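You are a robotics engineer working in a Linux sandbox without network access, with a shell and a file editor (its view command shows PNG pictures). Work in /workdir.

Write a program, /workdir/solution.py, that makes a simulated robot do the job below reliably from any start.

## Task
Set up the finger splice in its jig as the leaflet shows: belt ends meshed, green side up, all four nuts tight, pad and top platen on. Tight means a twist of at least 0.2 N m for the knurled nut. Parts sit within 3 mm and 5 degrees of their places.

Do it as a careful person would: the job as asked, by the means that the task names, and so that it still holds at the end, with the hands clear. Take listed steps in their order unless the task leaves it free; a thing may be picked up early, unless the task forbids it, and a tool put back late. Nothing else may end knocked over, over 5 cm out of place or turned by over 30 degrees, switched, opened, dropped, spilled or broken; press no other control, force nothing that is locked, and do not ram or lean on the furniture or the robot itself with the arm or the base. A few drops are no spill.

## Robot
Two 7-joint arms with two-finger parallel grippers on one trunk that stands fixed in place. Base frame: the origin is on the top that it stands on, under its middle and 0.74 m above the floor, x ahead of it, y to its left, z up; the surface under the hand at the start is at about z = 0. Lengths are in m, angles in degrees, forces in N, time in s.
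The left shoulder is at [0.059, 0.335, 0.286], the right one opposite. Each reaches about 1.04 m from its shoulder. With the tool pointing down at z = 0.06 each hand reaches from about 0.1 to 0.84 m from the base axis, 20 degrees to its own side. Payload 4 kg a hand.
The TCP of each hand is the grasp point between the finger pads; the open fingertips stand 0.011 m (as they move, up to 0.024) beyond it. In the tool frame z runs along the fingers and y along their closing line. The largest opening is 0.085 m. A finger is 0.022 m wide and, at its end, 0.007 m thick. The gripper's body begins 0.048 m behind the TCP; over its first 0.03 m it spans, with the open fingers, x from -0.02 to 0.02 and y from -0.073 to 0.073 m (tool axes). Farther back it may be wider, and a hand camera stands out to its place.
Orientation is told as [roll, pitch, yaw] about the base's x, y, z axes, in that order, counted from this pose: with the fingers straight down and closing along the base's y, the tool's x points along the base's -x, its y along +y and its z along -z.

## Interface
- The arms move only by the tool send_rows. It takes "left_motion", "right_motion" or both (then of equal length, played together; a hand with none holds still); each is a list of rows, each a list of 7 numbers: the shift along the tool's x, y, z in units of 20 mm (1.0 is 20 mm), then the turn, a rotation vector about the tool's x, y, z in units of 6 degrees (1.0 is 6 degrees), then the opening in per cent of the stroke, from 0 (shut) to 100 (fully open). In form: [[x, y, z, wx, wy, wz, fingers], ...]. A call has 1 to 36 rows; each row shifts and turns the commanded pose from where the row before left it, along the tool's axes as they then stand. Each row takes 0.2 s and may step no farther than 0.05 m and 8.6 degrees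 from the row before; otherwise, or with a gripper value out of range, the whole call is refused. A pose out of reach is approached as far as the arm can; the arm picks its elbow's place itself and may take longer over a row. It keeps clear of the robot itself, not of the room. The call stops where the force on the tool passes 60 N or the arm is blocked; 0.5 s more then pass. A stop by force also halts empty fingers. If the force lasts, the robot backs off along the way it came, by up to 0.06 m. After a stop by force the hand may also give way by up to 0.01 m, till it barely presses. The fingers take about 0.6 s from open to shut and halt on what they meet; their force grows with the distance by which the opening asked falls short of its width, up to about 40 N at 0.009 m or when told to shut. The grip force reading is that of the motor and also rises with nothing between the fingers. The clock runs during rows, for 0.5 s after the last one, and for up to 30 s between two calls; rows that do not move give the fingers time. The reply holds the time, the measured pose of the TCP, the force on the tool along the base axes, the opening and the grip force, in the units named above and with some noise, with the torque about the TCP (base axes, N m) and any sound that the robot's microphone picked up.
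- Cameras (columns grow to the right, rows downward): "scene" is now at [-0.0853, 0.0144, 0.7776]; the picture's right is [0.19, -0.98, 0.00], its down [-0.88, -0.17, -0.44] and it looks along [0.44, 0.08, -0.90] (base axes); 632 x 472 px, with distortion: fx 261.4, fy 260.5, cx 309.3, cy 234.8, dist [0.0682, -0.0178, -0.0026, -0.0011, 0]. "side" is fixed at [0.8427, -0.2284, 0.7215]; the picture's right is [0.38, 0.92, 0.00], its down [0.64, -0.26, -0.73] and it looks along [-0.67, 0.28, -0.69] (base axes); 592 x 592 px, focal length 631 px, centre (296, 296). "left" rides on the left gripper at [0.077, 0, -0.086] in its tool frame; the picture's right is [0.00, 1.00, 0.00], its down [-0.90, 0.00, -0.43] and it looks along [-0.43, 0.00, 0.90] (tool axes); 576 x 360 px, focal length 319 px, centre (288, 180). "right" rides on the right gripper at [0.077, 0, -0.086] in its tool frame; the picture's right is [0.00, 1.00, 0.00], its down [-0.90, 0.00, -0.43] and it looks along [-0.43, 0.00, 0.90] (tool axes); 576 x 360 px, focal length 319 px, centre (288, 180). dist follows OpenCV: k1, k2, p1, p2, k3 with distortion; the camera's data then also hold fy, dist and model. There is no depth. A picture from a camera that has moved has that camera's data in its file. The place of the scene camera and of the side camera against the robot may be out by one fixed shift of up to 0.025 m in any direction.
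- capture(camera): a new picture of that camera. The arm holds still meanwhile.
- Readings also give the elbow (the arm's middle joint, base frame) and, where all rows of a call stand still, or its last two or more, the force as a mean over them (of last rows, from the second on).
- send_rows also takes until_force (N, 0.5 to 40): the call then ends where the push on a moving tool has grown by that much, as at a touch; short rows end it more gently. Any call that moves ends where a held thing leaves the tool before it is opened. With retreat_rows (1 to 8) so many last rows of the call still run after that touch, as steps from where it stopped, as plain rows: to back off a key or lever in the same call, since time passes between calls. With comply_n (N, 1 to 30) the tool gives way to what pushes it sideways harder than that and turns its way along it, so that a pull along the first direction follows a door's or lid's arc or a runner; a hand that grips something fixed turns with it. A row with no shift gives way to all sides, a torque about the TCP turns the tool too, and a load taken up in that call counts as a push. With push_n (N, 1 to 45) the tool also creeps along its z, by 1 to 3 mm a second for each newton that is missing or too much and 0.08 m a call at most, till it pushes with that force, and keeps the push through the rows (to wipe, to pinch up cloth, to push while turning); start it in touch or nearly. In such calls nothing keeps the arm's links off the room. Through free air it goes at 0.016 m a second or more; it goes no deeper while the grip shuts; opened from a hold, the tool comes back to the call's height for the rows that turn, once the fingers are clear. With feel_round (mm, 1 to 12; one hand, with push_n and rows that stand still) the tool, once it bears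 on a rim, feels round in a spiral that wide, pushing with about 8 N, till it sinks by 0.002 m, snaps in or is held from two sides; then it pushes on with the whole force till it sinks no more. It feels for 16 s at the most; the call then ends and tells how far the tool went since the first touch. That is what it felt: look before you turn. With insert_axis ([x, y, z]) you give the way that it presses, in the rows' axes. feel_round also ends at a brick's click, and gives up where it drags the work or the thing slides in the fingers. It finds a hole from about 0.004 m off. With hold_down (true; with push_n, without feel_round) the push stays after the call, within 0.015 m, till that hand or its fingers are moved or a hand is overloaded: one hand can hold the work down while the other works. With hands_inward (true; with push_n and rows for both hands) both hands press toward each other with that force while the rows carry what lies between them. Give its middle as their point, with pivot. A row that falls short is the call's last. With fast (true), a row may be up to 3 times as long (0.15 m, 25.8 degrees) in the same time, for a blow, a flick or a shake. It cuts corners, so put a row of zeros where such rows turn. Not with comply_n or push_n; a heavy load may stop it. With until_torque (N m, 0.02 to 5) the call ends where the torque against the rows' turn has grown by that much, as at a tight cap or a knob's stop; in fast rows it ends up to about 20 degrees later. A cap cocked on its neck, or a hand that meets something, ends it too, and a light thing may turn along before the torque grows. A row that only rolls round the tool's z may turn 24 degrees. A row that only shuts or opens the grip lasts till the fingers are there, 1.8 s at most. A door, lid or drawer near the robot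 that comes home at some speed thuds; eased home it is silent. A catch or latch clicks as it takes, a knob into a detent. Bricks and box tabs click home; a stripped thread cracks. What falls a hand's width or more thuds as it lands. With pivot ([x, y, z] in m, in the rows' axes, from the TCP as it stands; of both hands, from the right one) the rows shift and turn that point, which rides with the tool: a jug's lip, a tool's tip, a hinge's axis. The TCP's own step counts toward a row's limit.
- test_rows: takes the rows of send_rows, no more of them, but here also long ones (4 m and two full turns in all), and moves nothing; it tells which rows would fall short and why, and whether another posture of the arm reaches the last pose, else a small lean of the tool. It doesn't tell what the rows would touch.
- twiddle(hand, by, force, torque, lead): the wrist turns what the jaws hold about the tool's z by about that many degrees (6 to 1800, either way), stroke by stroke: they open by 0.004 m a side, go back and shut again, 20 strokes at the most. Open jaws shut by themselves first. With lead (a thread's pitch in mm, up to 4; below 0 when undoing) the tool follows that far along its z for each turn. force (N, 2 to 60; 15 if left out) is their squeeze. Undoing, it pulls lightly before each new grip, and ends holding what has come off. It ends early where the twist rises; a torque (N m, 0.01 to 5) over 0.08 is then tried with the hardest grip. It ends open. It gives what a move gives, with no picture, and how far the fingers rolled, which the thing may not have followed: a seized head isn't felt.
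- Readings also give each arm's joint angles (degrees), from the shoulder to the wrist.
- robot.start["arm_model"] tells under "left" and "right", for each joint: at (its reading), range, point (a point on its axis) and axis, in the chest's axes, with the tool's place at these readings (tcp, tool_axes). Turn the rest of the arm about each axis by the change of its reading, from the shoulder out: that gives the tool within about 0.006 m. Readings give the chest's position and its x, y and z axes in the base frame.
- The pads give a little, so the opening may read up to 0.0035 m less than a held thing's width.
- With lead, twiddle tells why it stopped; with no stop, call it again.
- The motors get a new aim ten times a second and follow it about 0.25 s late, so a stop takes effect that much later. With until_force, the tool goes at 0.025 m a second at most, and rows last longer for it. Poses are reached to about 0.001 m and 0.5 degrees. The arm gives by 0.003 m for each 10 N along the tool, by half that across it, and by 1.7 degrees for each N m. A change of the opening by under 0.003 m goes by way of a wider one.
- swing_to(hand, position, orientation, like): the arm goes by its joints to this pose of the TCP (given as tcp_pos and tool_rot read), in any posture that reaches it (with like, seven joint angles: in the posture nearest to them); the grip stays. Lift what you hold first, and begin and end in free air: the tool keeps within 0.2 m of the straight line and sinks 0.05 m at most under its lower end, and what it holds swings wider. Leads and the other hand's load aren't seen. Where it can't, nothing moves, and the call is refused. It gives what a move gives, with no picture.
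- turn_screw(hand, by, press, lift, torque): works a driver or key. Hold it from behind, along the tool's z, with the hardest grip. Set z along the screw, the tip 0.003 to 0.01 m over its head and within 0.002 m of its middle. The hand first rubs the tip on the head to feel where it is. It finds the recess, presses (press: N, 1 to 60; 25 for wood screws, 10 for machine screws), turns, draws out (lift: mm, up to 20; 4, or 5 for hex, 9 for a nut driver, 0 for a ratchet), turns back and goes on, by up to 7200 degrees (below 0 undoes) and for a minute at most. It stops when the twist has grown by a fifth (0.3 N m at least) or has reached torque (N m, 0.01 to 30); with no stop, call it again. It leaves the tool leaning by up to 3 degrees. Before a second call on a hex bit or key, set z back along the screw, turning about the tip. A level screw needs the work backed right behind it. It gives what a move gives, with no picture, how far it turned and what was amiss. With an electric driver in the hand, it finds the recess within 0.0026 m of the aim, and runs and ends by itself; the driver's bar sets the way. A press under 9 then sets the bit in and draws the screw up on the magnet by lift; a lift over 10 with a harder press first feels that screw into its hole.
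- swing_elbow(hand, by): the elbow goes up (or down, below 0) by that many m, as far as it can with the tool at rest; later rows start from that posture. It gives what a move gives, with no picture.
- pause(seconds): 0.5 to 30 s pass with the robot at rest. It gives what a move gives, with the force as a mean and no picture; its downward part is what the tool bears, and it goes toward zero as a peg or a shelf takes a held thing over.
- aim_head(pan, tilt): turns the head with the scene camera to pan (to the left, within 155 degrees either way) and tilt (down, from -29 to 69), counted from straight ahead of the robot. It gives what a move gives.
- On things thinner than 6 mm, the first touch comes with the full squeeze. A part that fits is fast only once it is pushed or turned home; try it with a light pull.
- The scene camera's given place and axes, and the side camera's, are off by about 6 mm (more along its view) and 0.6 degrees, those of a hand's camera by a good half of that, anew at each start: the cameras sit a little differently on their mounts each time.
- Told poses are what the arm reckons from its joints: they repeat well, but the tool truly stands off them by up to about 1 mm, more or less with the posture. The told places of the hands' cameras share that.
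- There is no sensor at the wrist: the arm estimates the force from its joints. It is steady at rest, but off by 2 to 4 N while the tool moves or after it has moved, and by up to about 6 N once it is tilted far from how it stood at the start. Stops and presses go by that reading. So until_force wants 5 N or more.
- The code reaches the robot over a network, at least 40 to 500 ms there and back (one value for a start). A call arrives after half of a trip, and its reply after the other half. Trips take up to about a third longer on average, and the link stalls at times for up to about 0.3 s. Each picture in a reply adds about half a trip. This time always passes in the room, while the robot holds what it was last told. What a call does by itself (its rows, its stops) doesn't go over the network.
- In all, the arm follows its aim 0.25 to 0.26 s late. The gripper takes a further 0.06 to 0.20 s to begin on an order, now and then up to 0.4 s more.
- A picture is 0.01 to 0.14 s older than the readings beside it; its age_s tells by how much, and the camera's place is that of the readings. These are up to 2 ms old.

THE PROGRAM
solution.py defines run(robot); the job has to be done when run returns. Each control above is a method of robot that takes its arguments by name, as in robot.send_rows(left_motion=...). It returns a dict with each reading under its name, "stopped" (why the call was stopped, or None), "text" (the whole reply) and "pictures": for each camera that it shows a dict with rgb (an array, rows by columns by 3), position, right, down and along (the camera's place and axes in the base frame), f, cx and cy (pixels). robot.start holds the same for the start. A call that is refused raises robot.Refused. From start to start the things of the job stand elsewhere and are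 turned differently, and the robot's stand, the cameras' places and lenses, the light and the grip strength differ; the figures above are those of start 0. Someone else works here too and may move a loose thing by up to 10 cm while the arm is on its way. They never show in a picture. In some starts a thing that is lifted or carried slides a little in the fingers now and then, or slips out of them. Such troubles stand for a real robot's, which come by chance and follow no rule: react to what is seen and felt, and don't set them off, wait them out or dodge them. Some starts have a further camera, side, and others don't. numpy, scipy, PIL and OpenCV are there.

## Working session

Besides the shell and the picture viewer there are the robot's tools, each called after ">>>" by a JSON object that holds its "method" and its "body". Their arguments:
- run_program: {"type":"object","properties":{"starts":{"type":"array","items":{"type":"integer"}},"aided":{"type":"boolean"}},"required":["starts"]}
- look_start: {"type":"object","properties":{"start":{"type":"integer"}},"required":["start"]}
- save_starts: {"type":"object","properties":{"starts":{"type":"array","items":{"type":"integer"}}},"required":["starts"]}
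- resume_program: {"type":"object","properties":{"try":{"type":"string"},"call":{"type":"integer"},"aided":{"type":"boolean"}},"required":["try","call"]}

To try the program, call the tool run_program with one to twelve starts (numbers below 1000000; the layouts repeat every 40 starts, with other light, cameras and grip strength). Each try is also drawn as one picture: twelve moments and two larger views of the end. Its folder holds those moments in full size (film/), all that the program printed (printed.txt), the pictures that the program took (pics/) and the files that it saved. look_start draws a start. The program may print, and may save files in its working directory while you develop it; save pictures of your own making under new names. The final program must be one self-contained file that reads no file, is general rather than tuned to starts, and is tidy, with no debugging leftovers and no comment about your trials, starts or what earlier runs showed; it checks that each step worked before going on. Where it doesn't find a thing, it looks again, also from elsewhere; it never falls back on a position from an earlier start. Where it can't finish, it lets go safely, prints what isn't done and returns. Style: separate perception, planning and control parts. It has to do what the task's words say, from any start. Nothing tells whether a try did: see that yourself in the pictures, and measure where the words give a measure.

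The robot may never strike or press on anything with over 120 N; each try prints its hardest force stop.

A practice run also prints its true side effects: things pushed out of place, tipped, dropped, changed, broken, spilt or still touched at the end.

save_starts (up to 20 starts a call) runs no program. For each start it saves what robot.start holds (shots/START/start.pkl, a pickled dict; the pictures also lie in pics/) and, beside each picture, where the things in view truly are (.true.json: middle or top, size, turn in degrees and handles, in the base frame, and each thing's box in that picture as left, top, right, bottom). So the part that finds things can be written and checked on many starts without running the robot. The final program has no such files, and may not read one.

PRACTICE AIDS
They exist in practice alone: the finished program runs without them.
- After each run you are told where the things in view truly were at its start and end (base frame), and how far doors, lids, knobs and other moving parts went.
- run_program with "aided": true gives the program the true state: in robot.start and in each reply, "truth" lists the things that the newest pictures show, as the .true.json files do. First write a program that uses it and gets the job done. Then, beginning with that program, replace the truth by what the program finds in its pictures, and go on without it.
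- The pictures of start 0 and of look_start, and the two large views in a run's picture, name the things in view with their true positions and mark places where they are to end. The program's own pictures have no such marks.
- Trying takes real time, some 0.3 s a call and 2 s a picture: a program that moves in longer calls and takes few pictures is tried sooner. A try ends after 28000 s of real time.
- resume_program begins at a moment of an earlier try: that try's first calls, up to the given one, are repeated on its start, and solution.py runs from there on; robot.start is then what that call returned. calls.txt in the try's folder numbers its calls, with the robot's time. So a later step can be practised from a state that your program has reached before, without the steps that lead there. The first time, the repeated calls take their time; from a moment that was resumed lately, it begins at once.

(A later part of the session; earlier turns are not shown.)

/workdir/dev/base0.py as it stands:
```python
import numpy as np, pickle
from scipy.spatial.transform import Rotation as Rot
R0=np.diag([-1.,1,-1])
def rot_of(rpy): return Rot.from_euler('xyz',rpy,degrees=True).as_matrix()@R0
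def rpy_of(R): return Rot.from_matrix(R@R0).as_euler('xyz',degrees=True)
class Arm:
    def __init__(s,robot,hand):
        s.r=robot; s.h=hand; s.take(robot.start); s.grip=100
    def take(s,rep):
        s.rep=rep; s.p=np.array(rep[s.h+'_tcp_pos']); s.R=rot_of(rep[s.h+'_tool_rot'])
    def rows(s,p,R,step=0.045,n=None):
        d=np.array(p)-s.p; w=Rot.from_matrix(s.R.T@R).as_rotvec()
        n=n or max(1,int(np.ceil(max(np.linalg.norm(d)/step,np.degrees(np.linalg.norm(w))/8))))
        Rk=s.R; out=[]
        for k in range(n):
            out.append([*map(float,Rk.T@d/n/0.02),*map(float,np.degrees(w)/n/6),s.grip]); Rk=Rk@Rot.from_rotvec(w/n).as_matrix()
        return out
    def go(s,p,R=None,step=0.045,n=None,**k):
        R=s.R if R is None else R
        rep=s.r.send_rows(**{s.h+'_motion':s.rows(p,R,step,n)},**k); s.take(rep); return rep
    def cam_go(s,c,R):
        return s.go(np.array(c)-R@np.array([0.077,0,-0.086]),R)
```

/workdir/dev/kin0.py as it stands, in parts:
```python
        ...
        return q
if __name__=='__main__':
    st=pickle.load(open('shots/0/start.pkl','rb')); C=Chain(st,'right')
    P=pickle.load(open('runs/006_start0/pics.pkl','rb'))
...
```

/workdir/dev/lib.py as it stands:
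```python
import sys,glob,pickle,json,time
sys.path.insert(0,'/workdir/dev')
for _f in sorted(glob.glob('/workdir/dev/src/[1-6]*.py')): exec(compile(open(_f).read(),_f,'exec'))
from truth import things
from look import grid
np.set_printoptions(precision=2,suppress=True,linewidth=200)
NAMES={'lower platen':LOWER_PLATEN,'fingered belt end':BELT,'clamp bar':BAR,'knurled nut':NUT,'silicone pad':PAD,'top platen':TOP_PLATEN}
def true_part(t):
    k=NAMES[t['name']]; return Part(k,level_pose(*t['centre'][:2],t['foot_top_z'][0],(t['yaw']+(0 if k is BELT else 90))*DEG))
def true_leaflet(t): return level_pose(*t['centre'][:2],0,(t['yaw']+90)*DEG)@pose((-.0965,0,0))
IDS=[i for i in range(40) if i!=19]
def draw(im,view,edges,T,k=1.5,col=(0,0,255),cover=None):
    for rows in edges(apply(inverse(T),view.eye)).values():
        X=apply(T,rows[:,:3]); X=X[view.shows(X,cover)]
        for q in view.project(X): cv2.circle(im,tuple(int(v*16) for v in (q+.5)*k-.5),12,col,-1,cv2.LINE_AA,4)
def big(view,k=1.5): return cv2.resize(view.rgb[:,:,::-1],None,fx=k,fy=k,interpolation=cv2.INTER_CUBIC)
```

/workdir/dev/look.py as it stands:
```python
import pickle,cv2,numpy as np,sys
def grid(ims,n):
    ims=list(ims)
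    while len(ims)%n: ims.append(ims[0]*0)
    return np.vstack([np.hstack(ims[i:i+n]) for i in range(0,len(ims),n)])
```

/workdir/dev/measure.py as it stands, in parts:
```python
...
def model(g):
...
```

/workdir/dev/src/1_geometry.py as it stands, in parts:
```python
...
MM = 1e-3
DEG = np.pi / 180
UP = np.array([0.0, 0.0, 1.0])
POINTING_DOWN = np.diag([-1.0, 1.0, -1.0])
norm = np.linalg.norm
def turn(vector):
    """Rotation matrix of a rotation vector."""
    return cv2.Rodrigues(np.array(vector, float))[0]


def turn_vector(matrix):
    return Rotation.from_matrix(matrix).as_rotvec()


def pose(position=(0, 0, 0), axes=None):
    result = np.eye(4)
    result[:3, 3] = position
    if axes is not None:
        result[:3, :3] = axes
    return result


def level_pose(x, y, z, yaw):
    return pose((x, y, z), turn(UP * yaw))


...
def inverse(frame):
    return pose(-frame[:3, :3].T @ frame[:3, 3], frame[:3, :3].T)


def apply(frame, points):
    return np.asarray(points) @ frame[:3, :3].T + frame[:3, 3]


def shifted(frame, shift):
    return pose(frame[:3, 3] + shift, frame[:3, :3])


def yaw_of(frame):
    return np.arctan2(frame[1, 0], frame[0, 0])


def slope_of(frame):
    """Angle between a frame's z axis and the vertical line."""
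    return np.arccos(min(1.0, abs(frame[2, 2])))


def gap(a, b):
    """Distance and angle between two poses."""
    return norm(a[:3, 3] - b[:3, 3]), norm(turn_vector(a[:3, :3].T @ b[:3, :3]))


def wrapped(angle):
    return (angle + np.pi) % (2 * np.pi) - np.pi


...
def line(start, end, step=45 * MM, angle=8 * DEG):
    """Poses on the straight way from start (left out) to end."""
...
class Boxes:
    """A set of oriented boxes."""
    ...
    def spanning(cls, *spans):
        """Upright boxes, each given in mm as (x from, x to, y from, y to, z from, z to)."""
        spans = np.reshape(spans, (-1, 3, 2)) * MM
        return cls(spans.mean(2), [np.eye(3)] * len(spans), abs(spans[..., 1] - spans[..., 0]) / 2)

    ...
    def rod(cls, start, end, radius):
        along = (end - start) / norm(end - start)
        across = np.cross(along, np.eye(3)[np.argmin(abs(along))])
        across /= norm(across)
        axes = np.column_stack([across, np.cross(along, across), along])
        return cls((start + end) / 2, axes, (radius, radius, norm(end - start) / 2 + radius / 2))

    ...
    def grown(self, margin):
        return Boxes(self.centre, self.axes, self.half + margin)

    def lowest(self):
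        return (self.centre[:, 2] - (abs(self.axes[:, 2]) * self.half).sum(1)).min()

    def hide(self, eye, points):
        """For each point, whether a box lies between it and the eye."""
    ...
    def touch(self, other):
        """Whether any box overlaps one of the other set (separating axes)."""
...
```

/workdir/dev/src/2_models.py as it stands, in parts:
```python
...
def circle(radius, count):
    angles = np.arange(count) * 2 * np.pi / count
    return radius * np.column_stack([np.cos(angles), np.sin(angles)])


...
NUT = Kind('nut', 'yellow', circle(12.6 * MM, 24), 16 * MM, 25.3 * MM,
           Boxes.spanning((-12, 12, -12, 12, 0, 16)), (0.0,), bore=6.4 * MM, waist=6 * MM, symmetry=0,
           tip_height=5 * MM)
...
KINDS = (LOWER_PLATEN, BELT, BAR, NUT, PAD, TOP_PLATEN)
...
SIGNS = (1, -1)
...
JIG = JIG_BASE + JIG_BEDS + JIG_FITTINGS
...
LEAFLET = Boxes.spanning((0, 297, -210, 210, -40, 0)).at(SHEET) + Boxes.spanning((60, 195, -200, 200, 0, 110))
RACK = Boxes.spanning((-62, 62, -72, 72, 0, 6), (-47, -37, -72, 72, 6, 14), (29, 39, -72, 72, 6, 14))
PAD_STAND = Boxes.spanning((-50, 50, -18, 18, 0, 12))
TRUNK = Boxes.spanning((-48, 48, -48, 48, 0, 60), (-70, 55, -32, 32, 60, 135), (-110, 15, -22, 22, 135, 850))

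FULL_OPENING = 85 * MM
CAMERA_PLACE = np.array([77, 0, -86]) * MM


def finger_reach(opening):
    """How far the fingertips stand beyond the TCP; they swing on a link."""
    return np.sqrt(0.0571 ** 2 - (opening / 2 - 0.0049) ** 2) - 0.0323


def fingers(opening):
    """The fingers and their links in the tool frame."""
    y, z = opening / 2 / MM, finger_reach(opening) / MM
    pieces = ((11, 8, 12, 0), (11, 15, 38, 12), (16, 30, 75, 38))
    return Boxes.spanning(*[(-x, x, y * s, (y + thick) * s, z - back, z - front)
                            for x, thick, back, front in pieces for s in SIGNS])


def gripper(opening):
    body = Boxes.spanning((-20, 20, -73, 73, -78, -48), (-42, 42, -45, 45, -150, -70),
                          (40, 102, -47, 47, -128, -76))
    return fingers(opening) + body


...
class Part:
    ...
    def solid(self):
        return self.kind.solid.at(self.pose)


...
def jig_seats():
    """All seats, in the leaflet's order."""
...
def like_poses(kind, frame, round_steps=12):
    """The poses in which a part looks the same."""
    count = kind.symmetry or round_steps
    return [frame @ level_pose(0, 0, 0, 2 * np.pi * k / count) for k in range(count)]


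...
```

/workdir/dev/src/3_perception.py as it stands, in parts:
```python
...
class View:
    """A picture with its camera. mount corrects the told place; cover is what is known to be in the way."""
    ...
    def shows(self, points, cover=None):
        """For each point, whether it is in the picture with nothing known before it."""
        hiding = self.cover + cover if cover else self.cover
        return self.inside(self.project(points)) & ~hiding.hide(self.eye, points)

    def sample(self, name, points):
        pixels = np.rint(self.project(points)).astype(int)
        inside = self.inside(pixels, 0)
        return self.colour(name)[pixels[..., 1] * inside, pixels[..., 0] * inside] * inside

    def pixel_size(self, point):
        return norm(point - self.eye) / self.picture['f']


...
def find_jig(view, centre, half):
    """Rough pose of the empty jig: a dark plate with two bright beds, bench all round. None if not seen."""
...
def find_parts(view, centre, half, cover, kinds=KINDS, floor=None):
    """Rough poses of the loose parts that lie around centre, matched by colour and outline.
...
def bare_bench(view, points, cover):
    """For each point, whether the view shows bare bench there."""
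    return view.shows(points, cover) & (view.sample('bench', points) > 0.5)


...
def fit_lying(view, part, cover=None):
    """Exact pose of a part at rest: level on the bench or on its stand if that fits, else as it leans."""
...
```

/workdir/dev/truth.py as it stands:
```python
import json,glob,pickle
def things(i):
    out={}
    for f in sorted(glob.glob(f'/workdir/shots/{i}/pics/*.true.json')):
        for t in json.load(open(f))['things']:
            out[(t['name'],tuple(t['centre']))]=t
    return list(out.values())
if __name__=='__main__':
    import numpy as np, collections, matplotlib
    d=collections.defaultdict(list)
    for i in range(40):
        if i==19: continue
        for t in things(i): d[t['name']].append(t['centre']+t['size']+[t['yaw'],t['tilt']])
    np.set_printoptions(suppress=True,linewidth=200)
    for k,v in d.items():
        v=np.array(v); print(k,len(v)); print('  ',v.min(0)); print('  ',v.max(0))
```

View /workdir/dev/b.png

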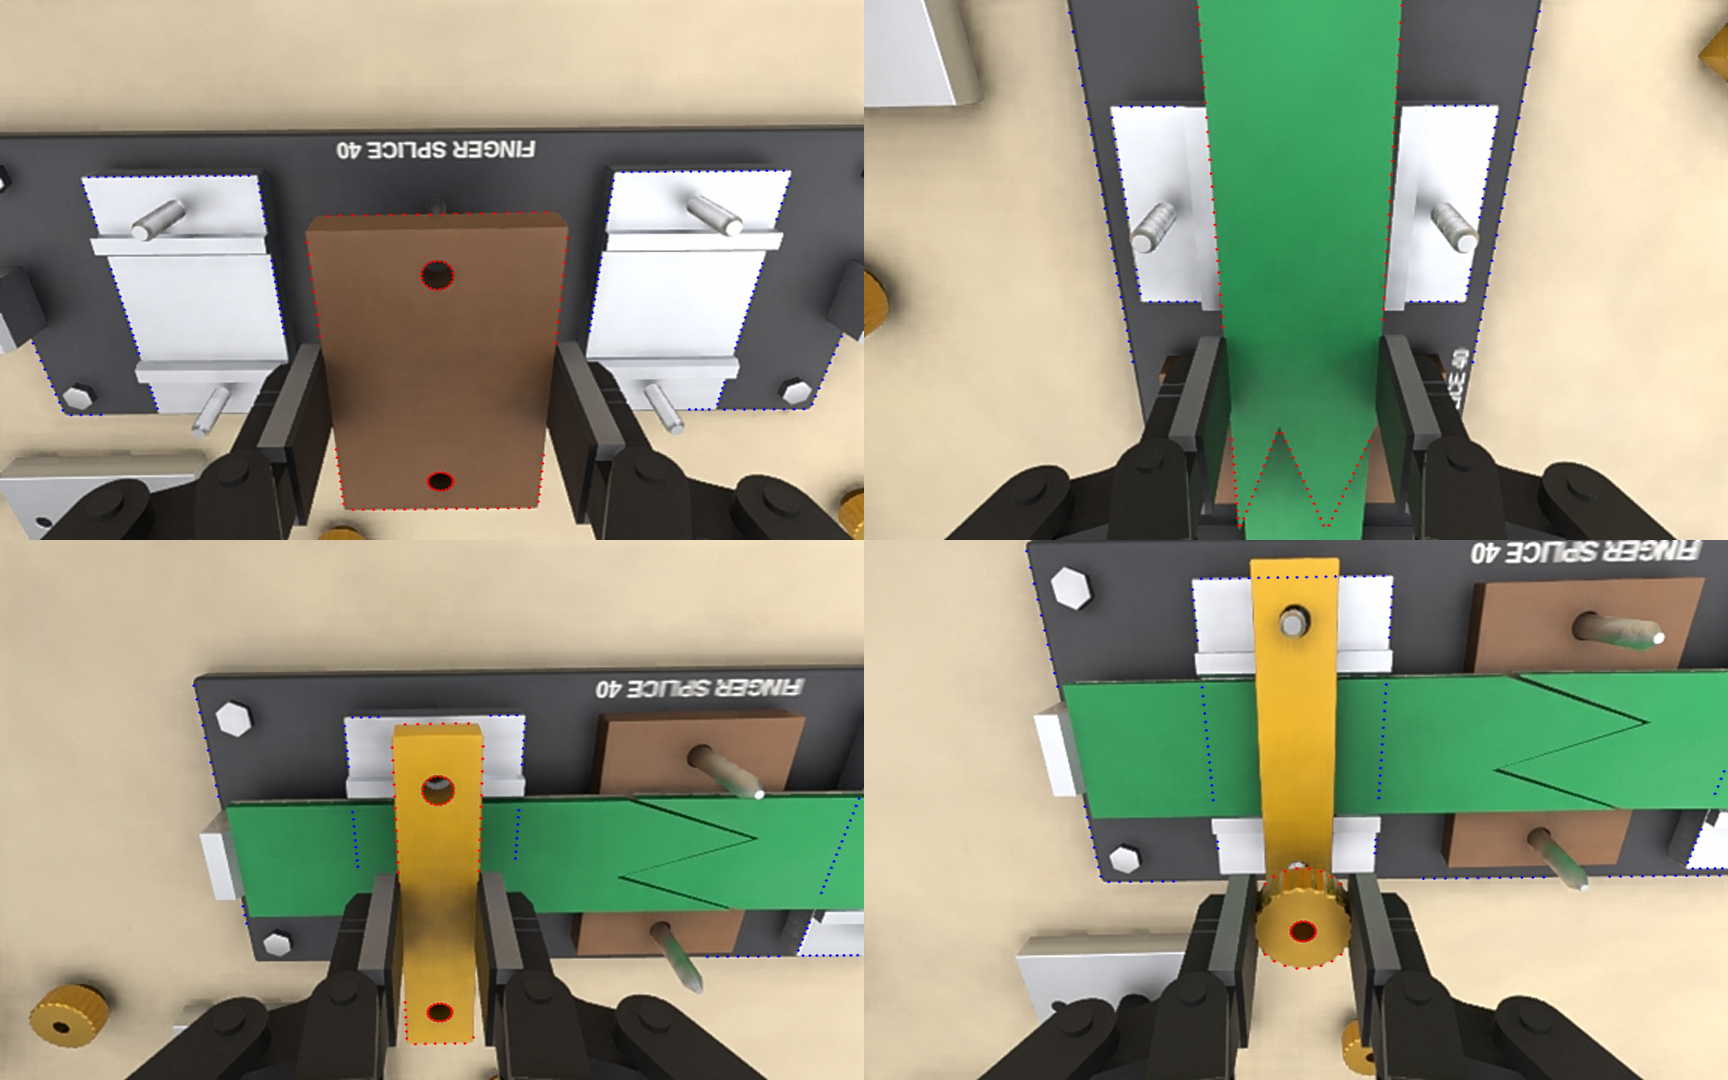

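View /workdir/start0/pics/000_scene.png

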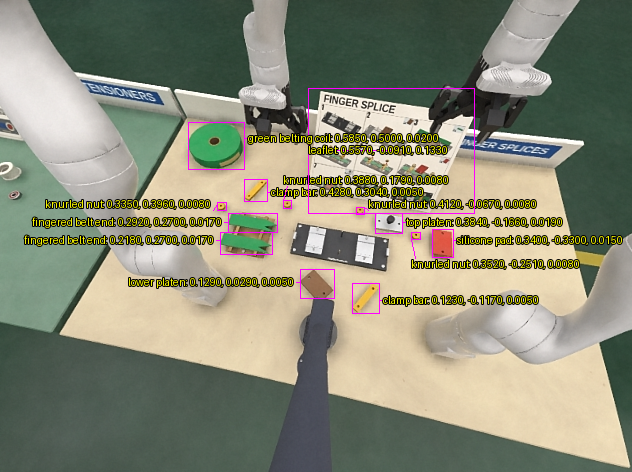

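```bash
cd /workdir; cut -c1-330 runs/009_start0/printed.txt | head -50; ls runs/009_start0 runs/008_start0 runs/008_start0/pics | head -50; head -5 runs/008_start0/calls.txt; cd dev; python3 - <<'E'
from lib import *
from base0 import rot_of
P=pickle.load(open('/workdir/runs/008_start0/pics.pkl','rb'))
M=[]
for p in P:
    m=inverse(pose(p['tcp'],rot_of(p['rot'])))@View(p,tint=np.zeros(2)).told; M.append(np.r_[m[:3,3]*1000,turn_vector(m[:3,:3])/DEG])
M=np.array(M); print(M.mean(0),M.std(0),abs(M-M.mean(0)).max(0))
E
```

```text
[([0.269, -0.097, 0.03], 90.0, 0), ([0.305, -0.098, 0.047], 149.0, 0)]
rows t 135.2 p [304.5 -98.3  66.9] dp [0. 0. 0.] dr [0. 0. 0.] F [0.5, -5.2, 0.4] M [0.07, 0.23, 0.01] w 0.0252 40.4 []
     [-0.1, -0.3, 79.6] [90.5, 47.6, 72.6, 127.6, -60.8, 54.1, -79.6] [110.0, -360.0] 7
[([0.269, -0.097, 0.03], 90.0, 0), ([0.305, -0.098, 0.046], -131.0, 0)]
rows t 141.3 p [305.  -97.1  65.9] dp [0. 0. 0.] dr [0. 0. 0.] F [1.0, -0.1, 3.4] M [0.21, 0.32, 0.0] w 0.0341 0.0 []
     [-0.1, -0.1, 20.0] [1.4, 47.2, -63.6, 124.1, 60.1, 49.5, 96.3] [360.0, -90.0] 14
rows t 146.2 p [304.8 -98.1  64.3] dp [0. 0. 0.] dr [0. 0. 0.] F [1.2, -3.8, -1.2] M [-0.06, 0.25, -0.04] w 0.0252 10.1 []
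     [-0.1, -0.2, 79.2] [85.5, 40.8, 61.4, 127.5, -54.8, 44.8, -87.0] [100.0, -360.0] 21
[([0.269, -0.097, 0.03], 90.0, 0), ([0.305, -0.098, 0.045], -67.0, 0)]
rows t 152.1 p [305.5 -97.5  65.4] dp [0. 0. 0.] dr [0. 0. 0.] F [0.5, 0.5, 1.7] M [0.0, 0.24, -0.06] w 0.0336 0.0 []
     [0.2, -0.1, 20.0] [1.2, 47.0, -63.3, 124.2, 60.0, 48.9, 96.7] [360.0, -90.0] 27
rows t 156.8 p [304.5 -98.6  63.7] dp [0. 0. 0.] dr [0. 0. 0.] F [1.2, -5.2, -1.0] M [0.09, 0.34, 0.16] w 0.0252 10.4 []
     [0.0, -0.3, 79.4] [86.2, 42.0, 63.2, 127.6, -56.3, 46.2, -85.1] [100.0, -360.0] 33
[([0.269, -0.097, 0.03], 90.0, 0), ([0.305, -0.098, 0.045], 2.0, 0)]
rows t 162.1 p [305.1 -97.5  64.5] dp [0. 0. 0.] dr [0. 0. 0.] F [0.2, -0.3, 1.9] M [0.09, 0.17, -0.01] w 0.0336 0.1 []
     [0.3, -0.2, 20.1] [0.9, 47.7, -64.0, 124.4, 60.9, 49.4, 95.8] [360.0, -90.0] 38
rows t 166.8 p [304.7 -98.3  62.9] dp [0. 0. 0.] dr [0. 0. 0.] F [1.4, -4.8, -1.1] M [-0.04, 0.24, -0.05] w 0.0252 10.3 []
     [0.0, -0.3, 79.3] [84.2, 40.1, 59.5, 127.6, -54.2, 43.4, -87.5] [100.0, -360.0] 46
[([0.269, -0.097, 0.03], 90.0, 0), ([0.305, -0.098, 0.044], 68.0, 0)]
rows t 172.2 p [304.9 -97.4  63.3] dp [0. 0. 0.] dr [0. 0. 0.] F [1.6, -0.7, 0.2] M [0.18, 0.29, -0.02] w 0.0336 0.0 []
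     [0.2, -0.1, 19.8] [0.6, 48.6, -65.0, 124.3, 61.8, 50.4, 94.7] [360.0, -90.0] 51
rows t 177.0 p [304.6 -98.6  61.9] dp [0. 0. 0.] dr [0. 0. 0.] F [0.4, -5.1, 1.7] M [-0.02, 0.0, 0.06] w 0.0252 9.8 []
     [-0.1, -0.1, 79.5] [82.8, 39.0, 56.8, 127.5, -52.5, 41.6, -89.3] [100.0, -360.0] 59
[([0.269, -0.097, 0.03], 90.0, 1), ([0.305, -0.098, 0.043], 137.0, 0)]
twiddle t 218.1 p [304.5 -98.2  60. ] dp [0. 0. 0.] dr [0. 0. 0.] F [-1.3, 0.5, 0.3] M [0.11, -0.06, 0.09] w 0.0379 0.0 ['fingers rolled: 401.0', 'strokes: 4', 'stopped: the twist at the wrist rose to the torque asked for']
[-0.1, 0.2, 70.8] [([0.27, -0.097, 0.032], 90.0, 8), ([0.305, -0.098, 0.042], 74.0, 0)] 123
twiddle t 230.6 p [304.5 -98.3  59.7] dp [0. 0. 0.] dr [0. 0. 0.] F [0.9, 0.5, 1.8] M [0.02, 0.12, -0.07] w 0.0379 0.0 ['fingers rolled: 2.0', 'strokes: 2', 'stopped: the twist at the wrist rose to the torque asked for']
[0.1, 0.3, 53.5] [([0.27, -0.097, 0.032], 90.0, 7), ([0.305, -0.098, 0.042], 66.0, 0)] 138
twiddle t 290.5 p [305.  -98.1  59.4] dp [0. 0. 0.] dr [0. 0. 0.] F [3.1, -0.3, -0.5] M [0.07, 0.49, 0.01] w 0.0379 0.0 ['fingers rolled: 590.0', 'strokes: 4']
[0.1, 0.5, 4.2] [([0.27, -0.097, 0.032], 90.0, 7), ([0.305, -0.098, 0.042], 49.0, 0)] 207
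twiddle t 341.2 p [304.9 -97.4  59.2] dp [0. 0. 0.] dr [0. 0. 0.] F [0.4, -2.2, 0.3] M [0.37, 0.06, -0.13] w 0.0379 0.1 ['fingers rolled: 239.0', 'strokes: 5', 'stopped: it turns too hard, or the strokes slip, at about 0.43 N m']
[0.3, -0.2, 93.0] [([0.27, -0.097, 0.032], 90.0, 7), ([0.305, -0.098, 0.042], 47.0, 0)] 287
runs/008_start0:
calls.txt
film
film.png
pics
pics.pkl
printed.txt
solution.py

runs/008_start0/pics:
000_left.json
000_left.png
000_right.json
000_right.png
000_scene.json
000_scene.png
000_side.json
000_side.png
008_right.json
008_right.png
010_right.json
010_right.png
014_right.json
014_right.png
018_right.json
018_right.png
021_right.json
021_right.png
024_right.json
024_right.png
029_right.json
029_right.png
031_right.json
031_right.png
035_right.json
035_right.png
039_right.json
039_right.png
041_right.json
041_right.png
045_right.json
045_right.png
049_right.json
049_right.png
052_right.json
052_right.png
055_right.json
055_right.png
060_right.json
060_right.png
1 13.7 s swing_to
2 16.1 s send_rows
3 17.1 s send_rows
4 20.9 s send_rows
5 22.6 s send_rows
[ 76.98   0.08 -86.21 -20.05 -20.    88.35] [0.29 0.34 0.23 0.08 0.1  0.03] [0.82 0.86 0.45 0.19 0.21 0.07]
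```

```bash
cd /workdir/dev
python3 - <<'E'
import re
p='src/2_models.py'; s=open(p).read()
s=s.replace("""RACK = Boxes.spanning((-62, 62, -72, 72, 0, 6), (-47, -37, -72, 72, 6, 14), (29, 39, -72, 72, 6, 14))
PAD_STAND = Boxes.spanning((-50, 50, -18, 18, 0, 12))
""","")
s=s.replace("CAMERA_PLACE = np.array([77, 0, -86]) * MM\n","WRIST = np.array([0, 0, -310]) * MM\n")
s=s.replace("""(40, 102, -47, 47, -128, -76))""","""(40, 102, -47, 47, -128, -76), (-46, 46, -46, 46, -350, -150))""")
open(p,'w').write(s)
p='src/1_geometry.py'; s=open(p).read()
s=s.replace("return Rotation.from_matrix(matrix).as_rotvec()","return cv2.Rodrigues(np.array(matrix))[0].ravel()")
s=s.replace("""    def lowest(self):
        return (self.centre[:, 2] - (abs(self.axes[:, 2]) * self.half).sum(1)).min()

""","")
open(p,'w').write(s)
E
cat > src/4_planning.py <<'E'
# ======================================================================================================
# Planning
# ======================================================================================================

CARRY_HEIGHT = 70 * MM              # of a part's foot; clears all that lies on the bench or in the jig
RELEASE_PLAY = 4 * MM


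class Chain:
    """An arm's joints, and the way in which they follow a path of the tool."""

    def __init__(self, model, chest):
        self.zero, self.limits = np.radians(model['at']), np.radians(model['range'])
        self.points = apply(chest, model['point'])
        axes = np.array(model['axis']) @ chest[:3, :3].T
        self.axes = axes / norm(axes, axis=1)[:, None]
        self.tool = chest @ pose(model['tcp'], np.transpose(model['tool_axes']))
        self.shoulder = np.append(self.points[0, :2], self.points[1, 2])
        self.column = Boxes.rod(self.shoulder * (1, 1, 0), self.shoulder + 0.03 * UP, 0.045)
        upper, lower = norm(np.diff(self.points[[1, 3, 5]], axis=0), axis=1)
        bends = np.array([self.limits[3, 1] - 1 * DEG, 14 * DEG])
        self.near, self.far = np.sqrt(upper ** 2 + lower ** 2 + 2 * upper * lower * np.cos(bends))

    def forward(self, joints):
        """The tool's pose, and each joint's point and axis."""
        spin, shift, points, axes = np.eye(3), np.zeros(3), [], []
        for point, axis, angle in zip(self.points, self.axes, joints - self.zero):
            points.append(spin @ point + shift)
            axes.append(spin @ axis)
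            spin = spin @ turn(axis * angle)
            shift = points[-1] - spin @ point
        return pose(shift, spin) @ self.tool, np.array(points), np.array(axes)

    def follow(self, joints, path):
        """The joint angles along a path, by the least joint motion. None if a limit is in the way."""
        trail = []
        for target in path:
            for _ in range(2):
                tool, points, axes = self.forward(joints)
                error = np.append(target[:3, 3] - tool[:3, 3], turn_vector(target[:3, :3] @ tool[:3, :3].T))
                rates = np.hstack([np.cross(axes, tool[:3, 3] - points), axes])
                step = rates @ np.linalg.solve(rates.T @ rates + 1e-6 * np.eye(6), error)
                joints = joints + step
            spare = np.minimum(joints - self.limits[:, 0], self.limits[:, 1] - joints)
            if abs(step).max() > 0.15 or (spare < np.array([4, 4, 4, 0.5, 4, 3, 6]) * DEG).any():
                return None
            trail.append(joints)
        return trail

    def links(self, joints):
        shoulder, elbow, wrist = self.forward(joints)[1][[1, 3, 5]]
        return Boxes.rod(shoulder, elbow, 0.048) + Boxes.rod(elbow, wrist, 0.045)

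    def strain(self, *tools):
        """A cost that grows toward the ends of the arm's reach, and is infinite beyond them."""
        spans = [norm(apply(tool, WRIST) - self.shoulder) for tool in tools]
        spare = min(min(spans) - self.near, self.far - max(spans))
        return 0.8 * max(0.0, 1 - spare / 0.04) if spare > 0 else np.inf


def sweep(start, end, centre, angle, bend):
    """Poses from start to end that turn by angle about the vertical.

    The wrist goes straight with bend 0, and on an arc round centre with bend 1.
    """
    ends = [complex(*(apply(frame, WRIST) - centre)[:2]) for frame in (start, end)]
    swing = np.angle(ends[1] / ends[0])
    lean = turn_vector(turn(-UP * angle) @ end[:3, :3] @ start[:3, :3].T)

    def at(k):
        arc = (abs(ends[0]) * (1 - k) + abs(ends[1]) * k) * np.exp(1j * (np.angle(ends[0]) + swing * k))
        wrist = (ends[0] * (1 - k) + ends[1] * k) * (1 - bend) + arc * bend
        axes = turn(UP * angle * k) @ turn(lean * k) @ start[:3, :3]
        x, y = (centre - axes @ WRIST)[:2] + (wrist.real, wrist.imag)
        return pose((x, y, start[2, 3] * (1 - k) + end[2, 3] * k), axes)

    speed = 6 * norm(np.diff([at(k)[:3, 3] for k in np.linspace(0, 1, 7)], axis=0), axis=1).max()
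    count = int(max(speed / (42 * MM), np.hypot(angle, norm(lean)) / (7.5 * DEG))) + 1
    return [at(k) for k in np.arange(1, count + 1) / count]


def orbit(tool, axis_frame, angle, pitch=0.0):
    """Poses that carry the tool round a frame's z axis by angle, rising by pitch for each turn."""
    count = int(abs(angle) / (8.2 * DEG)) + 1
    local = inverse(axis_frame) @ tool
    return [axis_frame @ level_pose(0, 0, pitch * a / (2 * np.pi), a) @ local
            for a in angle * np.arange(1, count + 1) / count]


def above(frame):
    """A part's pose, lifted to where it is carried."""
    return shifted(frame, UP * max(CARRY_HEIGHT - frame[2, 3], 35 * MM))


@dataclass(eq=False)
class Grip:
    """A way to hold a part."""
    kind: Kind
    hold: np.ndarray                # the tool in the part's frame
    play: float = 0.0               # between each open jaw and the part
    cost: float = 0.0

    @property
    def opening(self):
        return self.kind.width + 2 * self.play

    @cached_property
    def hand(self):
        """The hand on its way down and as it shuts, in the tool frame."""
        return gripper(self.opening) + fingers(self.kind.width)

    @property
    def load(self):
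        return self.kind.solid.at(inverse(self.hold))


@lru_cache
def grips_of(kind, lean):
    """The grips of a kind of part with the tool leaning about its closing line, away from its camera."""
    half_finger = 11 * MM
    axes = turn((0, lean, 0)) @ POINTING_DOWN
    corner = np.array([half_finger * (1 - lean / (45 * DEG)), 0, kind.tip_height])
    tool = pose(corner + axes @ (half_finger, 0, -finger_reach(kind.width)), axes)
    yaws = np.arange(0, 360, 180 if kind.symmetry else 15) * DEG
    return [Grip(kind, level_pose(place, 0, 0, yaw) @ tool, play, 3 * lean + 0.25 * rank + tight)
            for rank, place in enumerate(kind.grip_places) for yaw in yaws
            for play, tight in ((7 * MM, 0.0), (2.5 * MM, 0.6))]


@dataclass(eq=False)
class Plan:
    """How an arm takes a part to a goal."""
    arm: 'Arm'
    part: Part
    grip: Grip
    goal: np.ndarray                # the part's pose there
    seated: bool                    # whether the goal is its seat, or a stop on the bench
    approach: list                  # legs, each a list of tool poses
    path: list                      # all tool poses of the plan


class Planner:
    """Chooses arm, grip and route. While one arm works, the other is taken to be parked."""

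    def __init__(self, world, arms):
        self.world, self.arms = world, arms
        self.failures = []          # tool poses at which a grasp went wrong

    def parked_pose(self, arm):
        azimuth = np.sign(arm.chain.shoulder[1]) * 70 * DEG
        base = level_pose(*arm.chain.shoulder[:2], 0, azimuth)
        return base @ level_pose(0.35, 0, 0.4, np.pi) @ pose(axes=POINTING_DOWN)

    def tall_things(self, arm):
        """What the arm's links have to keep clear of."""
        things = TRUNK.grown(8 * MM) + self.world.leaflet_solid.grown(8 * MM)
        for other in self.arms:
            if other is not arm:
                parked = self.parked_pose(other)
                things += (other.chain.column + gripper(FULL_OPENING).at(parked)).grown(10 * MM)
                things += Boxes.rod(other.chain.shoulder + 0.1 * UP, apply(parked, WRIST), 0.07)
        return things

    def obstacles(self, arm):
        """What the hand has to keep clear of, loose parts aside."""
        return self.tall_things(arm) + arm.chain.column.grown(10 * MM) + self.world.built

    def clear_trail(self, arm, joints, path, body):
        """The joint angles at the end of a path, or None if the arm cannot go it with that body."""
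        if body.at(*path).touch(self.obstacles(arm)):
            return None
        trail = arm.chain.follow(joints, path)
        if trail is None:
            return None
        links = sum((arm.chain.links(angles) for angles in trail[::-3]), Boxes())
        return None if links.touch(self.tall_things(arm)) else trail[-1]

    def routes(self, arm, joints, start, end, body):
        """Yields legs from start to end, the shortest first, with the joint angles at their end."""
        short = wrapped(yaw_of(end) - yaw_of(start))
        for height, bend in itertools.product((0, 0.2, 0.36), (1, 0, -1)):
            first, last = (shifted(frame, UP * max(0, height - frame[2, 3])) for frame in (start, end))
            for angle in (short, short - np.copysign(2 * np.pi, short)):
                legs = [line(start, first), sweep(first, last, arm.chain.shoulder, angle, bend), line(last, end)]
                legs = [leg for leg, needed in zip(legs, (height > start[2, 3], True, height > end[2, 3])) if needed]
                reached = self.clear_trail(arm, joints, sum(legs, []), body)
                if reached is not None:
                    yield legs, reached

    def route(self, arm, end):
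        """Legs that take the arm, with what it holds, to a tool pose; None if there are none."""
        return next(self.routes(arm, arm.joints, arm.tool, end, arm.body), (None,))[0]

    def grasp_cost(self, arm, part, grip):
        """What it costs to take a part with this grip; infinite if the hand does not fit there."""
        tool, hover = part.pose @ grip.hold, above(part.pose) @ grip.hold
        cost = grip.cost + arm.chain.strain(tool, hover) + 0.3 * (part.blur > 0) + 0.4 * arm.parked
        if np.isinf(cost):
            return cost
        others = self.world.loose_solid(but=part, exact=True).grown(1 * MM) if not part.blur else Boxes()
        if grip.hand.at(tool, hover).touch(self.obstacles(arm) + others):
            return np.inf
        distance, angle = gap(arm.tool, hover)
        repeats = sum(max(np.divide(gap(tool, failure), (6 * MM, 20 * DEG))) < 1 for failure in self.failures)
        return cost + distance + 0.1 * angle + 2 * repeats + 4 * self.world.clutter(part, tool, grip.opening)

    def placing_cost(self, arm, grip, goal):
        """What it costs to set a part down at a goal; infinite if the hand does not fit there."""
        tool, hover = goal @ grip.hold, above(goal) @ grip.hold
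        cost = arm.chain.strain(tool, hover)
        hand = gripper(grip.kind.width + 2 * RELEASE_PLAY) + fingers(grip.kind.width)
        return np.inf if np.isinf(cost) or hand.at(tool, hover).touch(self.obstacles(arm)) else cost

    def ranked_goals(self, arm, grip, start, goals):
        """The goals that the arm can serve with this grip, the nearest and easiest first."""
        costs = [self.placing_cost(arm, grip, goal) + np.dot(gap(start, goal), (1, 0.1)) for goal in goals]
        return [goals[k] for k in np.argsort(costs) if np.isfinite(costs[k])]

    def carry(self, arm, joints, start, grip, goals):
        """Goal, legs and way down for a held part from the tool pose start; None if there is no way."""
        body = gripper(grip.kind.width) + grip.load
        for goal in self.ranked_goals(arm, grip, start @ inverse(grip.hold), goals)[:4]:
            hover = above(goal) @ grip.hold
            down = line(hover, goal @ grip.hold)
            for legs, reached in itertools.islice(self.routes(arm, joints, start, hover, body), 2):
                if arm.chain.follow(reached, down):
                    return goal, legs, down
        return None

    def plans(self, parts, leans, goals, seated):
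        """Yields the plans that take one of the parts to one of the goals, the best first."""
        choices = []
        for arm, part, lean in itertools.product(self.arms, parts, leans):
            for grip in grips_of(part.kind, lean):
                cost = min(arm.chain.strain(goal @ grip.hold) for goal in goals)
                if np.isfinite(cost):
                    choices.append((cost + self.grasp_cost(arm, part, grip), arm, part, grip))
        choices = sorted((choice for choice in choices if np.isfinite(choice[0])), key=lambda choice: choice[0])
        for _, arm, part, grip in choices[:40]:
            hover = above(part.pose) @ grip.hold
            dip = line(hover, part.pose @ grip.hold) + line(part.pose @ grip.hold, hover)
            body = gripper(max(grip.opening, arm.width))
            for legs, joints in itertools.islice(self.routes(arm, arm.joints, arm.tool, hover, body), 2):
                carry = arm.chain.follow(joints, dip) and self.carry(arm, joints, hover, grip, goals)
                if carry:
                    goal, onward, down = carry
                    yield Plan(arm, part, grip, goal, seated, legs, sum(legs + [dip] + onward + [down], []))
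                    break

    def seat_poses(self, seat):
        return like_poses(seat.kind, self.world.jig @ seat.pose)

    def direct_plans(self, parts, seat):
        """Plans that take a part straight to its seat. A nut has to be held upright, to be turned."""
        leans = (0.0,) if seat.kind is NUT else (0.0, 10 * DEG, 20 * DEG)
        return self.plans(parts, leans, self.seat_poses(seat), True)

    def fetch_plans(self, parts, seat, view):
        """Plans that move a part to a stop on the bench, from where it can be taken to its seat."""
        stops = self.free_stops(seat, view)
        return self.plans(parts, tuple(np.arange(0, 61, 10) * DEG), stops, False) if stops else iter(())

    def free_stops(self, seat, view):
        """Poses on bare bench from which an upright hand takes a part to this seat with ease."""
        kind, world = seat.kind, self.world
        taken = world.fixtures + world.loose_solid()
        reach = abs(kind.outline).max(0) + (20 * MM, 30 * MM)
        room = Boxes((0, 0, 0.02), np.eye(3), (*reach, 0.02))
        floor = np.array([(x, y, 0) for x in np.linspace(-1, 1, 15) * reach[0]
                          for y in np.linspace(-1, 1, 7) * reach[1]])
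        grips = grips_of(kind, 0.0)[:4:2]
        served = [(arm, grip) for arm in self.arms for grip in grips
                  if self.ranked_goals(arm, grip, world.jig, self.seat_poses(seat))]
        places = sorted(itertools.product(np.arange(-0.44, 0.45, 0.04), repeat=2), key=norm)
        stops, used = [], []
        for x, y in places:
            if len(used) == 6:
                break
            if any(np.hypot(x - u, y - v) < 0.1 for u, v in used):
                continue
            yaws = np.arange(0, 360, 45 if kind.symmetry else 360) * DEG
            frames = [frame for frame in (world.jig @ level_pose(x, y, 0, yaw) for yaw in yaws)
                      if not room.at(frame).touch(taken) and bare_bench(view, apply(frame, floor), taken).all()
                      and any(self.placing_cost(arm, grip, frame) == 0 for arm, grip in served)]
            if frames:
                used.append((x, y))
                stops += frames if kind.symmetry else like_poses(kind, frames[0])
        return stops
E
cat >> src/3_perception.py <<'E'
class World:
    """What is known of the things on the bench."""

    def __init__(self):
        self.jig = None
        self.leaflet = None
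        self.seats = jig_seats()
        self.parts = []
        self.close_view = None      # the latest view that gave exact poses

    @property
    def built(self):
        """The jig with the parts that sit in it."""
        if self.jig is None:
            return Boxes()
        return sum((seat.kind.solid.at(seat.pose) for seat in self.seats if seat.filled), JIG).at(self.jig)

    @property
    def leaflet_solid(self):
        return Boxes() if self.leaflet is None else LEAFLET.at(self.leaflet)

    @property
    def fixtures(self):
        return self.built + self.leaflet_solid + TRUNK

    def loose(self, kind):
        return [part for part in self.parts if part.kind is kind]

    def loose_solid(self, but=None, exact=False):
        return sum((part.solid for part in self.parts if part is not but and not (exact and part.blur)), Boxes())

    def clutter(self, part, tool, opening):
        """The share of the ground under the open fingertips that is seen not to be bare bench."""
        if part.blur or part.pose[2, 3] > 3 * MM:
            return 0.0
        tips = apply(tool, [(x * MM, side * (opening / 2 + y * MM), finger_reach(opening))
                            for x in (-11, 0, 11) for y in (1, 5, 9) for side in SIGNS]) * (1, 1, 0)
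        view = self.close_view
        return np.mean(view.shows(tips, part.solid.grown(1 * MM)) & (view.sample('bench', tips) < 0.3))

    def note(self, view, centre, half):
        """Takes in the loose parts that a view shows around centre."""
        kinds = [kind for kind in KINDS if any(seat.kind is kind and not seat.filled for seat in self.seats)]
        fixtures = self.fixtures
        found = find_parts(view, centre, half, fixtures, kinds)
        for part in [part for part in found if part.blur < 3.5 * MM]:
            others = sum((other.solid for other in found if other is not part), fixtures)
            fit = fit_lying(view, part, others)
            if fit.good:
                part.pose, part.blur, self.close_view = fit.pose, 0.0, view
            elif fit.count > 0.5 * len(part.kind.outline):
                part.blur = 6 * MM

        def outdated(part):
            place = part.pose[:3, 3] + UP * part.kind.height
            corners = place + np.column_stack([circle(15 * MM + part.blur, 6), np.zeros(6)])
            return (abs(place[:2] - centre[:2]).max() < half - 30 * MM and view.shows(corners, fixtures).all()
                    and 4 * view.pixel_size(place) < max(1.2 * part.blur, 3.5 * MM))

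        def same(a, b):
            return a.kind is b.kind and gap(a.pose, b.pose)[0] < 15 * MM + a.blur + b.blur

        kept = [old for old in self.parts if not outdated(old)
                and not any(same(old, new) and new.blur <= old.blur for new in found)]
        self.parts = kept + [new for new in found if not any(same(old, new) for old in kept)]


E
sed -i 's/^class World:/\n\nclass World:/' src/3_perception.py
cat > t_plan.py <<'E'
from lib import *
import sys
JIGS=pickle.load(open('jigs.pkl','rb'))
class FakeArm:
    def __init__(s,st,side):
        s.side=side; s.chain=Chain(st['arm_model'][side],pose(st['chest position'],np.transpose(st['chest axes'])))
        s.joints=s.chain.zero; s.tool=s.chain.tool; s.width=.085; s.parked=False
    @property
    def body(s): return gripper(s.width)
    def go(s,path):
        t=s.chain.follow(s.joints,path); assert t is not None; s.joints=t[-1]; s.tool=path[-1]; s.parked=False
def run(i,seed=None):
    st=pickle.load(open(f'/workdir/shots/{i}/start.pkl','rb')); T=things(i); w=World(); w.jig=JIGS[i]
    w.leaflet=true_leaflet([t for t in T if t['name']=='leaflet'][0]); w.parts=[true_part(t) for t in T if t['name'] in NAMES]
    w.clutter=lambda *a:0.
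    view=View(st['pictures']['scene']); f=find_jig(view,w.jig[:2,3],.06); sh=w.jig[:3,3]-f[:3,3]
    view=View(st['pictures']['scene'],mount=inverse(view.told)@shifted(view.told,sh))
    arms=[FakeArm(st,h) for h in('left','right')]; P=Planner(w,arms); out=[]
    def park(a):
        if a.parked: return
        r=P.route(a,P.parked_pose(a))
        if r is None: out.append('NOPARK'); return
        a.go(sum(r,[])); a.parked=True
    for a in arms:
        a.go(line(a.tool,shifted(a.tool,UP*max(0,.4-a.tool[2,3])))); park(a)
    t0=time.time(); worst=0
    for seat in w.seats:
        for k in range(3):
            parts=w.loose(seat.kind); t1=time.time()
            if not parts: out.append('none'); break
            p=next(P.direct_plans(parts,seat),None) or next(P.fetch_plans(parts,seat,view),None); worst=max(worst,time.time()-t1)
            if p is None: out.append(f'FAIL {seat.kind.name} {[(q.pose[:2,3],round(yaw_of(q.pose)/DEG)) for q in parts]}'); break
            for a in arms:
                if a is not p.arm: park(a)
            p.arm.go(p.path); p.arm.go(line(p.arm.tool,above(p.goal)@p.grip.hold)); p.arm.width=seat.kind.width+.008
            lean=round(slope_of(p.grip.hold)/DEG); extra=round(p.grip.cost-3*lean*DEG,2)
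            out.append(p.arm.side[0]+('' if p.seated else 'F')+(f'{lean}' if lean else '')+(f'+{extra}' if extra>.01 else '')+('^' if max(f[2,3] for f in p.path[len(sum(p.approach,[])):])>.15 else ''))
            if p.seated: w.parts.remove(p.part); break
            p.part.pose=p.goal
        seat.filled=True
    for a in arms: park(a)
    print(i,' '.join(out),f'| {time.time()-t0:.0f}s worst {worst:.1f}',[(a.joints[[0,2,4]]/DEG).round() for a in arms],flush=True)
for i in (map(int,sys.argv[1:]) if sys.argv[1:] else IDS): run(i)
E
timeout 550 python3 t_plan.py
```

```text
0 l l r l l l l l l r r | 3s worst 0.5 [array([-18.,  59.,  -5.]), array([-57.,  15.,  -1.])]
1 l20+0.75 l l^ l r r r r l r r | 3s worst 0.8 [array([-17.,  61.,  -5.]), array([-64.,   6.,  -1.])]
2 l l r r20 l20+1.25^ l l l r r r | 3s worst 0.7 [array([-59.,  13.,  -1.]), array([-104.,  -39.,    5.])]
3 FAIL lower platen [(array([0.05, 0.11]), 137)] r FAIL belt end [(array([0.17, 0.37]), -90)] r r FAIL nut [(array([0.36, 0.41]), -144), (array([0.3 , 0.47]), -53), (array([ 0.2 , -0.15]), 116), (array([ 0.25, -0.31]), 0)] l l l l l | 11s worst 4.7 [array([-36.,  39.,  -3.]), array([-38.,  35.,  -3.])]
4 r l^ l10+0.5^ l r r r l l l l | 4s worst 1.3 [array([-75.,  -5.,   0.]), array([-57.,  15.,  -1.])]Traceback (most recent call last):
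  File "/workdir/dev/t_plan.py", line 43, in <module>
    for i in (map(int,sys.argv[1:]) if sys.argv[1:] else IDS): run(i)
                                                               ~~~^^^
  File "/workdir/dev/t_plan.py", line 35, in run
    p.arm.go(p.path); p.arm.go(line(p.arm.tool,above(p.goal)@p.grip.hold)); p.arm.width=seat.kind.width+.008
    ~~~~~~~~^^^^^^^^
  File "/workdir/dev/t_plan.py", line 11, in go
    t=s.chain.follow(s.joints,path); assert t is not None; s.joints=t[-1]; s.tool=path[-1]; s.parked=False
                                            ^^^^^^^^^^^^^
AssertionError
```

```bash
cd /workdir/dev; python3 - <<'E'
s=open('t_plan.py').read()
s=s.replace("t=s.chain.follow(s.joints,path); assert t is not None; s.joints=t[-1]; s.tool=path[-1]; s.parked=False",
"t=s.chain.follow(s.joints,path)\n        if t is None: print('  stuck',(s.joints/DEG).round()); return\n        s.joints=t[-1]; s.tool=path[-1]; s.parked=False")
s=s.replace("for i in (map(int,sys.argv[1:]) if sys.argv[1:] else IDS): run(i)","if __name__=='__main__':\n    for i in (map(int,sys.argv[1:]) if sys.argv[1:] else IDS): run(i)")
open('t_plan.py','w').write(s)
E
(OMP_NUM_THREADS=1 python3 t_plan.py $(seq 5 18) 20 21 > p1.txt 2>&1 &); OMP_NUM_THREADS=1 timeout 550 python3 t_plan.py $(seq 22 39) > p2.txt 2>&1; sleep 5; cat p1.txt p2.txt | cut -c1-330
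```

```text
  stuck [ 66.  22.  11. 127.  -8.  32. -63.]
5 r r r r l l l r rF20 r r r20 | 8s worst 2.8 [array([-24.,  53.,  -4.]), array([-88., -20.,   2.])]
6 l+0.75 l l20 l10 FAIL clamp bar [(array([0.16, 0.28]), 38)] l l l l r^ r+0.5 | 9s worst 4.4 [array([-100.,  -34.,    4.]), array([ -2.,  87., -14.])]
7 l l r r r r r r l l l | 3s worst 0.7 [array([-22.,  55.,  -5.]), array([-89., -22.,   2.])]
8 r l l+0.5 l l l l l lF20 r r r | 4s worst 1.4 [array([-126.,  -73.,   15.]), array([-87., -19.,   2.])]
9 r r r r r r r l lF40 r r r | 6s worst 1.6 [array([-16.,  63.,  -6.]), array([-90., -22.,   2.])]
10 l l l+0.5 l l10 l l l l l l | 2s worst 0.4 [array([-61.,  11.,  -1.]), array([-29.,  46.,  -4.])]
11 r r r r r r r rF10 r rF30 l^ r l | 10s worst 2.6 [array([-123.,  -66.,   11.]), array([-58.,  14.,  -1.])]
12 r r r r l20 l l l r r r | 2s worst 0.4 [array([-46.,  28.,  -2.]), array([-62.,   9.,  -1.])]
13 l l r r r r r r l r r20+0.75 | 3s worst 0.5 [array([-17.,  61.,  -6.]), array([-115.,  -54.,    8.])]
14 l10 r20 l+0.5 l10 l r r rF40 r none r r NOPARK | 5s worst 3.0 [array([-129.,  -93.,   27.]), array([ 36., -98.,  85.])]
15 l+0.5 l r10 r l l l l r^ r r | 5s worst 1.7 [array([-88., -20.,   2.]), array([-28.,  47.,  -4.])]
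16 r l l+0.5 FAIL clamp bar [(array([ 0.13, -0.24]), 137)] FAIL clamp bar [(array([ 0.13, -0.24]), 137)] l l l r r r | 11s worst 4.3 [array([-93., -26.,   3.]), array([-27.,  49.,  -4.])]
17 r r FAIL belt end [(array([0.17, 0.27]), -90)] l FAIL clamp bar [(array([0.13, 0.41]), 1)] l FAIL nut [(array([0.09, 0.05]), -51), (array([ 0.25, -0.41]), 117), (array([ 0.19, -0.42]), 56)] FAIL nut [(array([0.09, 0.05]), -51), (array([ 0.25, -0.41]), 117), (array([ 0.19, -0.42]), 56)] FAIL nut [(array([0.09, 0.05]), -51), (a
18 l l r r r r r l rF10 r r r | 4s worst 1.3 [array([-83., -14.,   1.]), array([-48.,  25.,  -2.])]
20 r r r r r10 r r l FAIL nut [(array([0.29, 0.39]), 33)] r10 l | 3s worst 0.7 [array([-42.,  32.,  -2.]), array([-64.,   7.,  -1.])]
21 l l r10 r l+1.0 l l l l l l | 4s worst 1.3 [array([-69.,   2.,  -0.]), array([-117.,  -57.,    8.])]
22 l l r r r r r r FAIL nut [(array([ 0.13, -0.24]), 146)] r r+0.25 | 3s worst 0.7 [array([-113.,  -51.,    7.]), array([-90., -23.,   2.])]
23 l r r r r10 r r l FAIL nut [(array([ 0.22, -0.49]), -130)] r10 r | 3s worst 0.7 [array([-66.,   4.,  -0.]), array([-84., -16.,   1.])]
24 l+0.5 l l l r r r l FAIL nut [(array([0.09, 0.05]), -25)] r r | 4s worst 1.2 [array([-80., -11.,   1.]), array([-31.,  44.,  -3.])]
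25 r r r r r r r r r r r10 | 3s worst 0.4 [array([-12.,  68.,  -7.]), array([-63.,   8.,  -1.])]
26 l l l10+0.5 l l10 l l l l l r | 3s worst 0.6 [array([-99., -33.,   4.]), array([-41.,  32.,  -2.])]
27 l l r r r r l l FAIL nut [(array([ 0.25, -0.42]), -123)] l l | 3s worst 0.9 [array([-62.,   9.,  -1.]), array([-45.,  29.,  -2.])]
28 l l l+0.5 l FAIL clamp bar [(array([ 0.15, -0.29]), 81)] l l l FAIL nut [(array([0.13, 0.24]), 169)] l r | 8s worst 4.6 [array([-96., -29.,   3.]), array([-59.,  13.,  -1.])]
29 r^ r r^ r r r r r l l l10+1.0 | 3s worst 0.5 [array([-68.,   3.,  -0.]), array([-6., 77., -9.])]
30 r r r r l l l l l r r20 | 3s worst 0.4 [array([-57.,  14.,  -1.]), array([-43.,  31.,  -2.])]
31 l l r r l l l r FAIL nut [(array([ 0.06, -0.47]), 76)] r r+0.6 | 4s worst 0.8 [array([-21.,  56.,  -5.]), array([-48.,  25.,  -2.])]
32 l l l l l20 l l r FAIL nut [(array([0.21, 0.42]), 164)] r r | 3s worst 0.8 [array([-68.,   2.,  -0.]), array([-105.,  -40.,    5.])]
33 l l20+0.25 FAIL belt end [(array([0.87, 0.01]), -180)] l10 l10 l l r FAIL nut [(array([ 0.75, -0.11]), 70)] r r | 9s worst 3.7 [array([ -2.,  88., -14.]), array([-7., 76., -9.])]
34 r r r r10 l10 FAIL nut [(array([ 0.44, -0.08]), -125), (array([0.16, 0.16]), 175), (array([ 0.35, -0.52]), 118), (array([ 0.43, -0.22]), -138)] l FAIL nut [(array([ 0.44, -0.08]), -125), (array([0.16, 0.16]), 175), (array([ 0.35, -0.52]), 118)] l r r20 | 173s worst 86.6 [array([ -9., 113., -34.]), array([-118.,  -58.,    9.])
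35 l l r r l l l l r r r | 2s worst 0.3 [array([-59.,  12.,  -1.]), array([-88., -20.,   2.])]
36 r l^ l+0.5 l l r r FAIL nut [(array([0.2 , 0.43]), 71), (array([ 0.13, -0.21]), -31)] FAIL nut [(array([0.2 , 0.43]), 71), (array([ 0.13, -0.21]), -31)] r r20+1.0 | 4s worst 0.8 [array([ -3.,  85., -12.]), array([-129.,  -84.,   21.])]
37 l l20+0.25 FAIL belt end [(array([0.87, 0.01]), 180)] l l l l r FAIL nut [(array([1.01, 0.12]), -23)] r r | 7s worst 3.4 [array([-106.,  -42.,    5.]), array([-10.,  71.,  -7.])]
38 r r r r r r r l FAIL nut [(array([0.2 , 0.42]), -126)] l l | 3s worst 0.7 [array([-87., -19.,   2.]), array([-88., -20.,   2.])]
39 l l r r l20+0.5 l l l l l l20 | 4s worst 0.8 [array([-57.,  15.,  -1.]), array([-70.,   1.,  -0.])]
```

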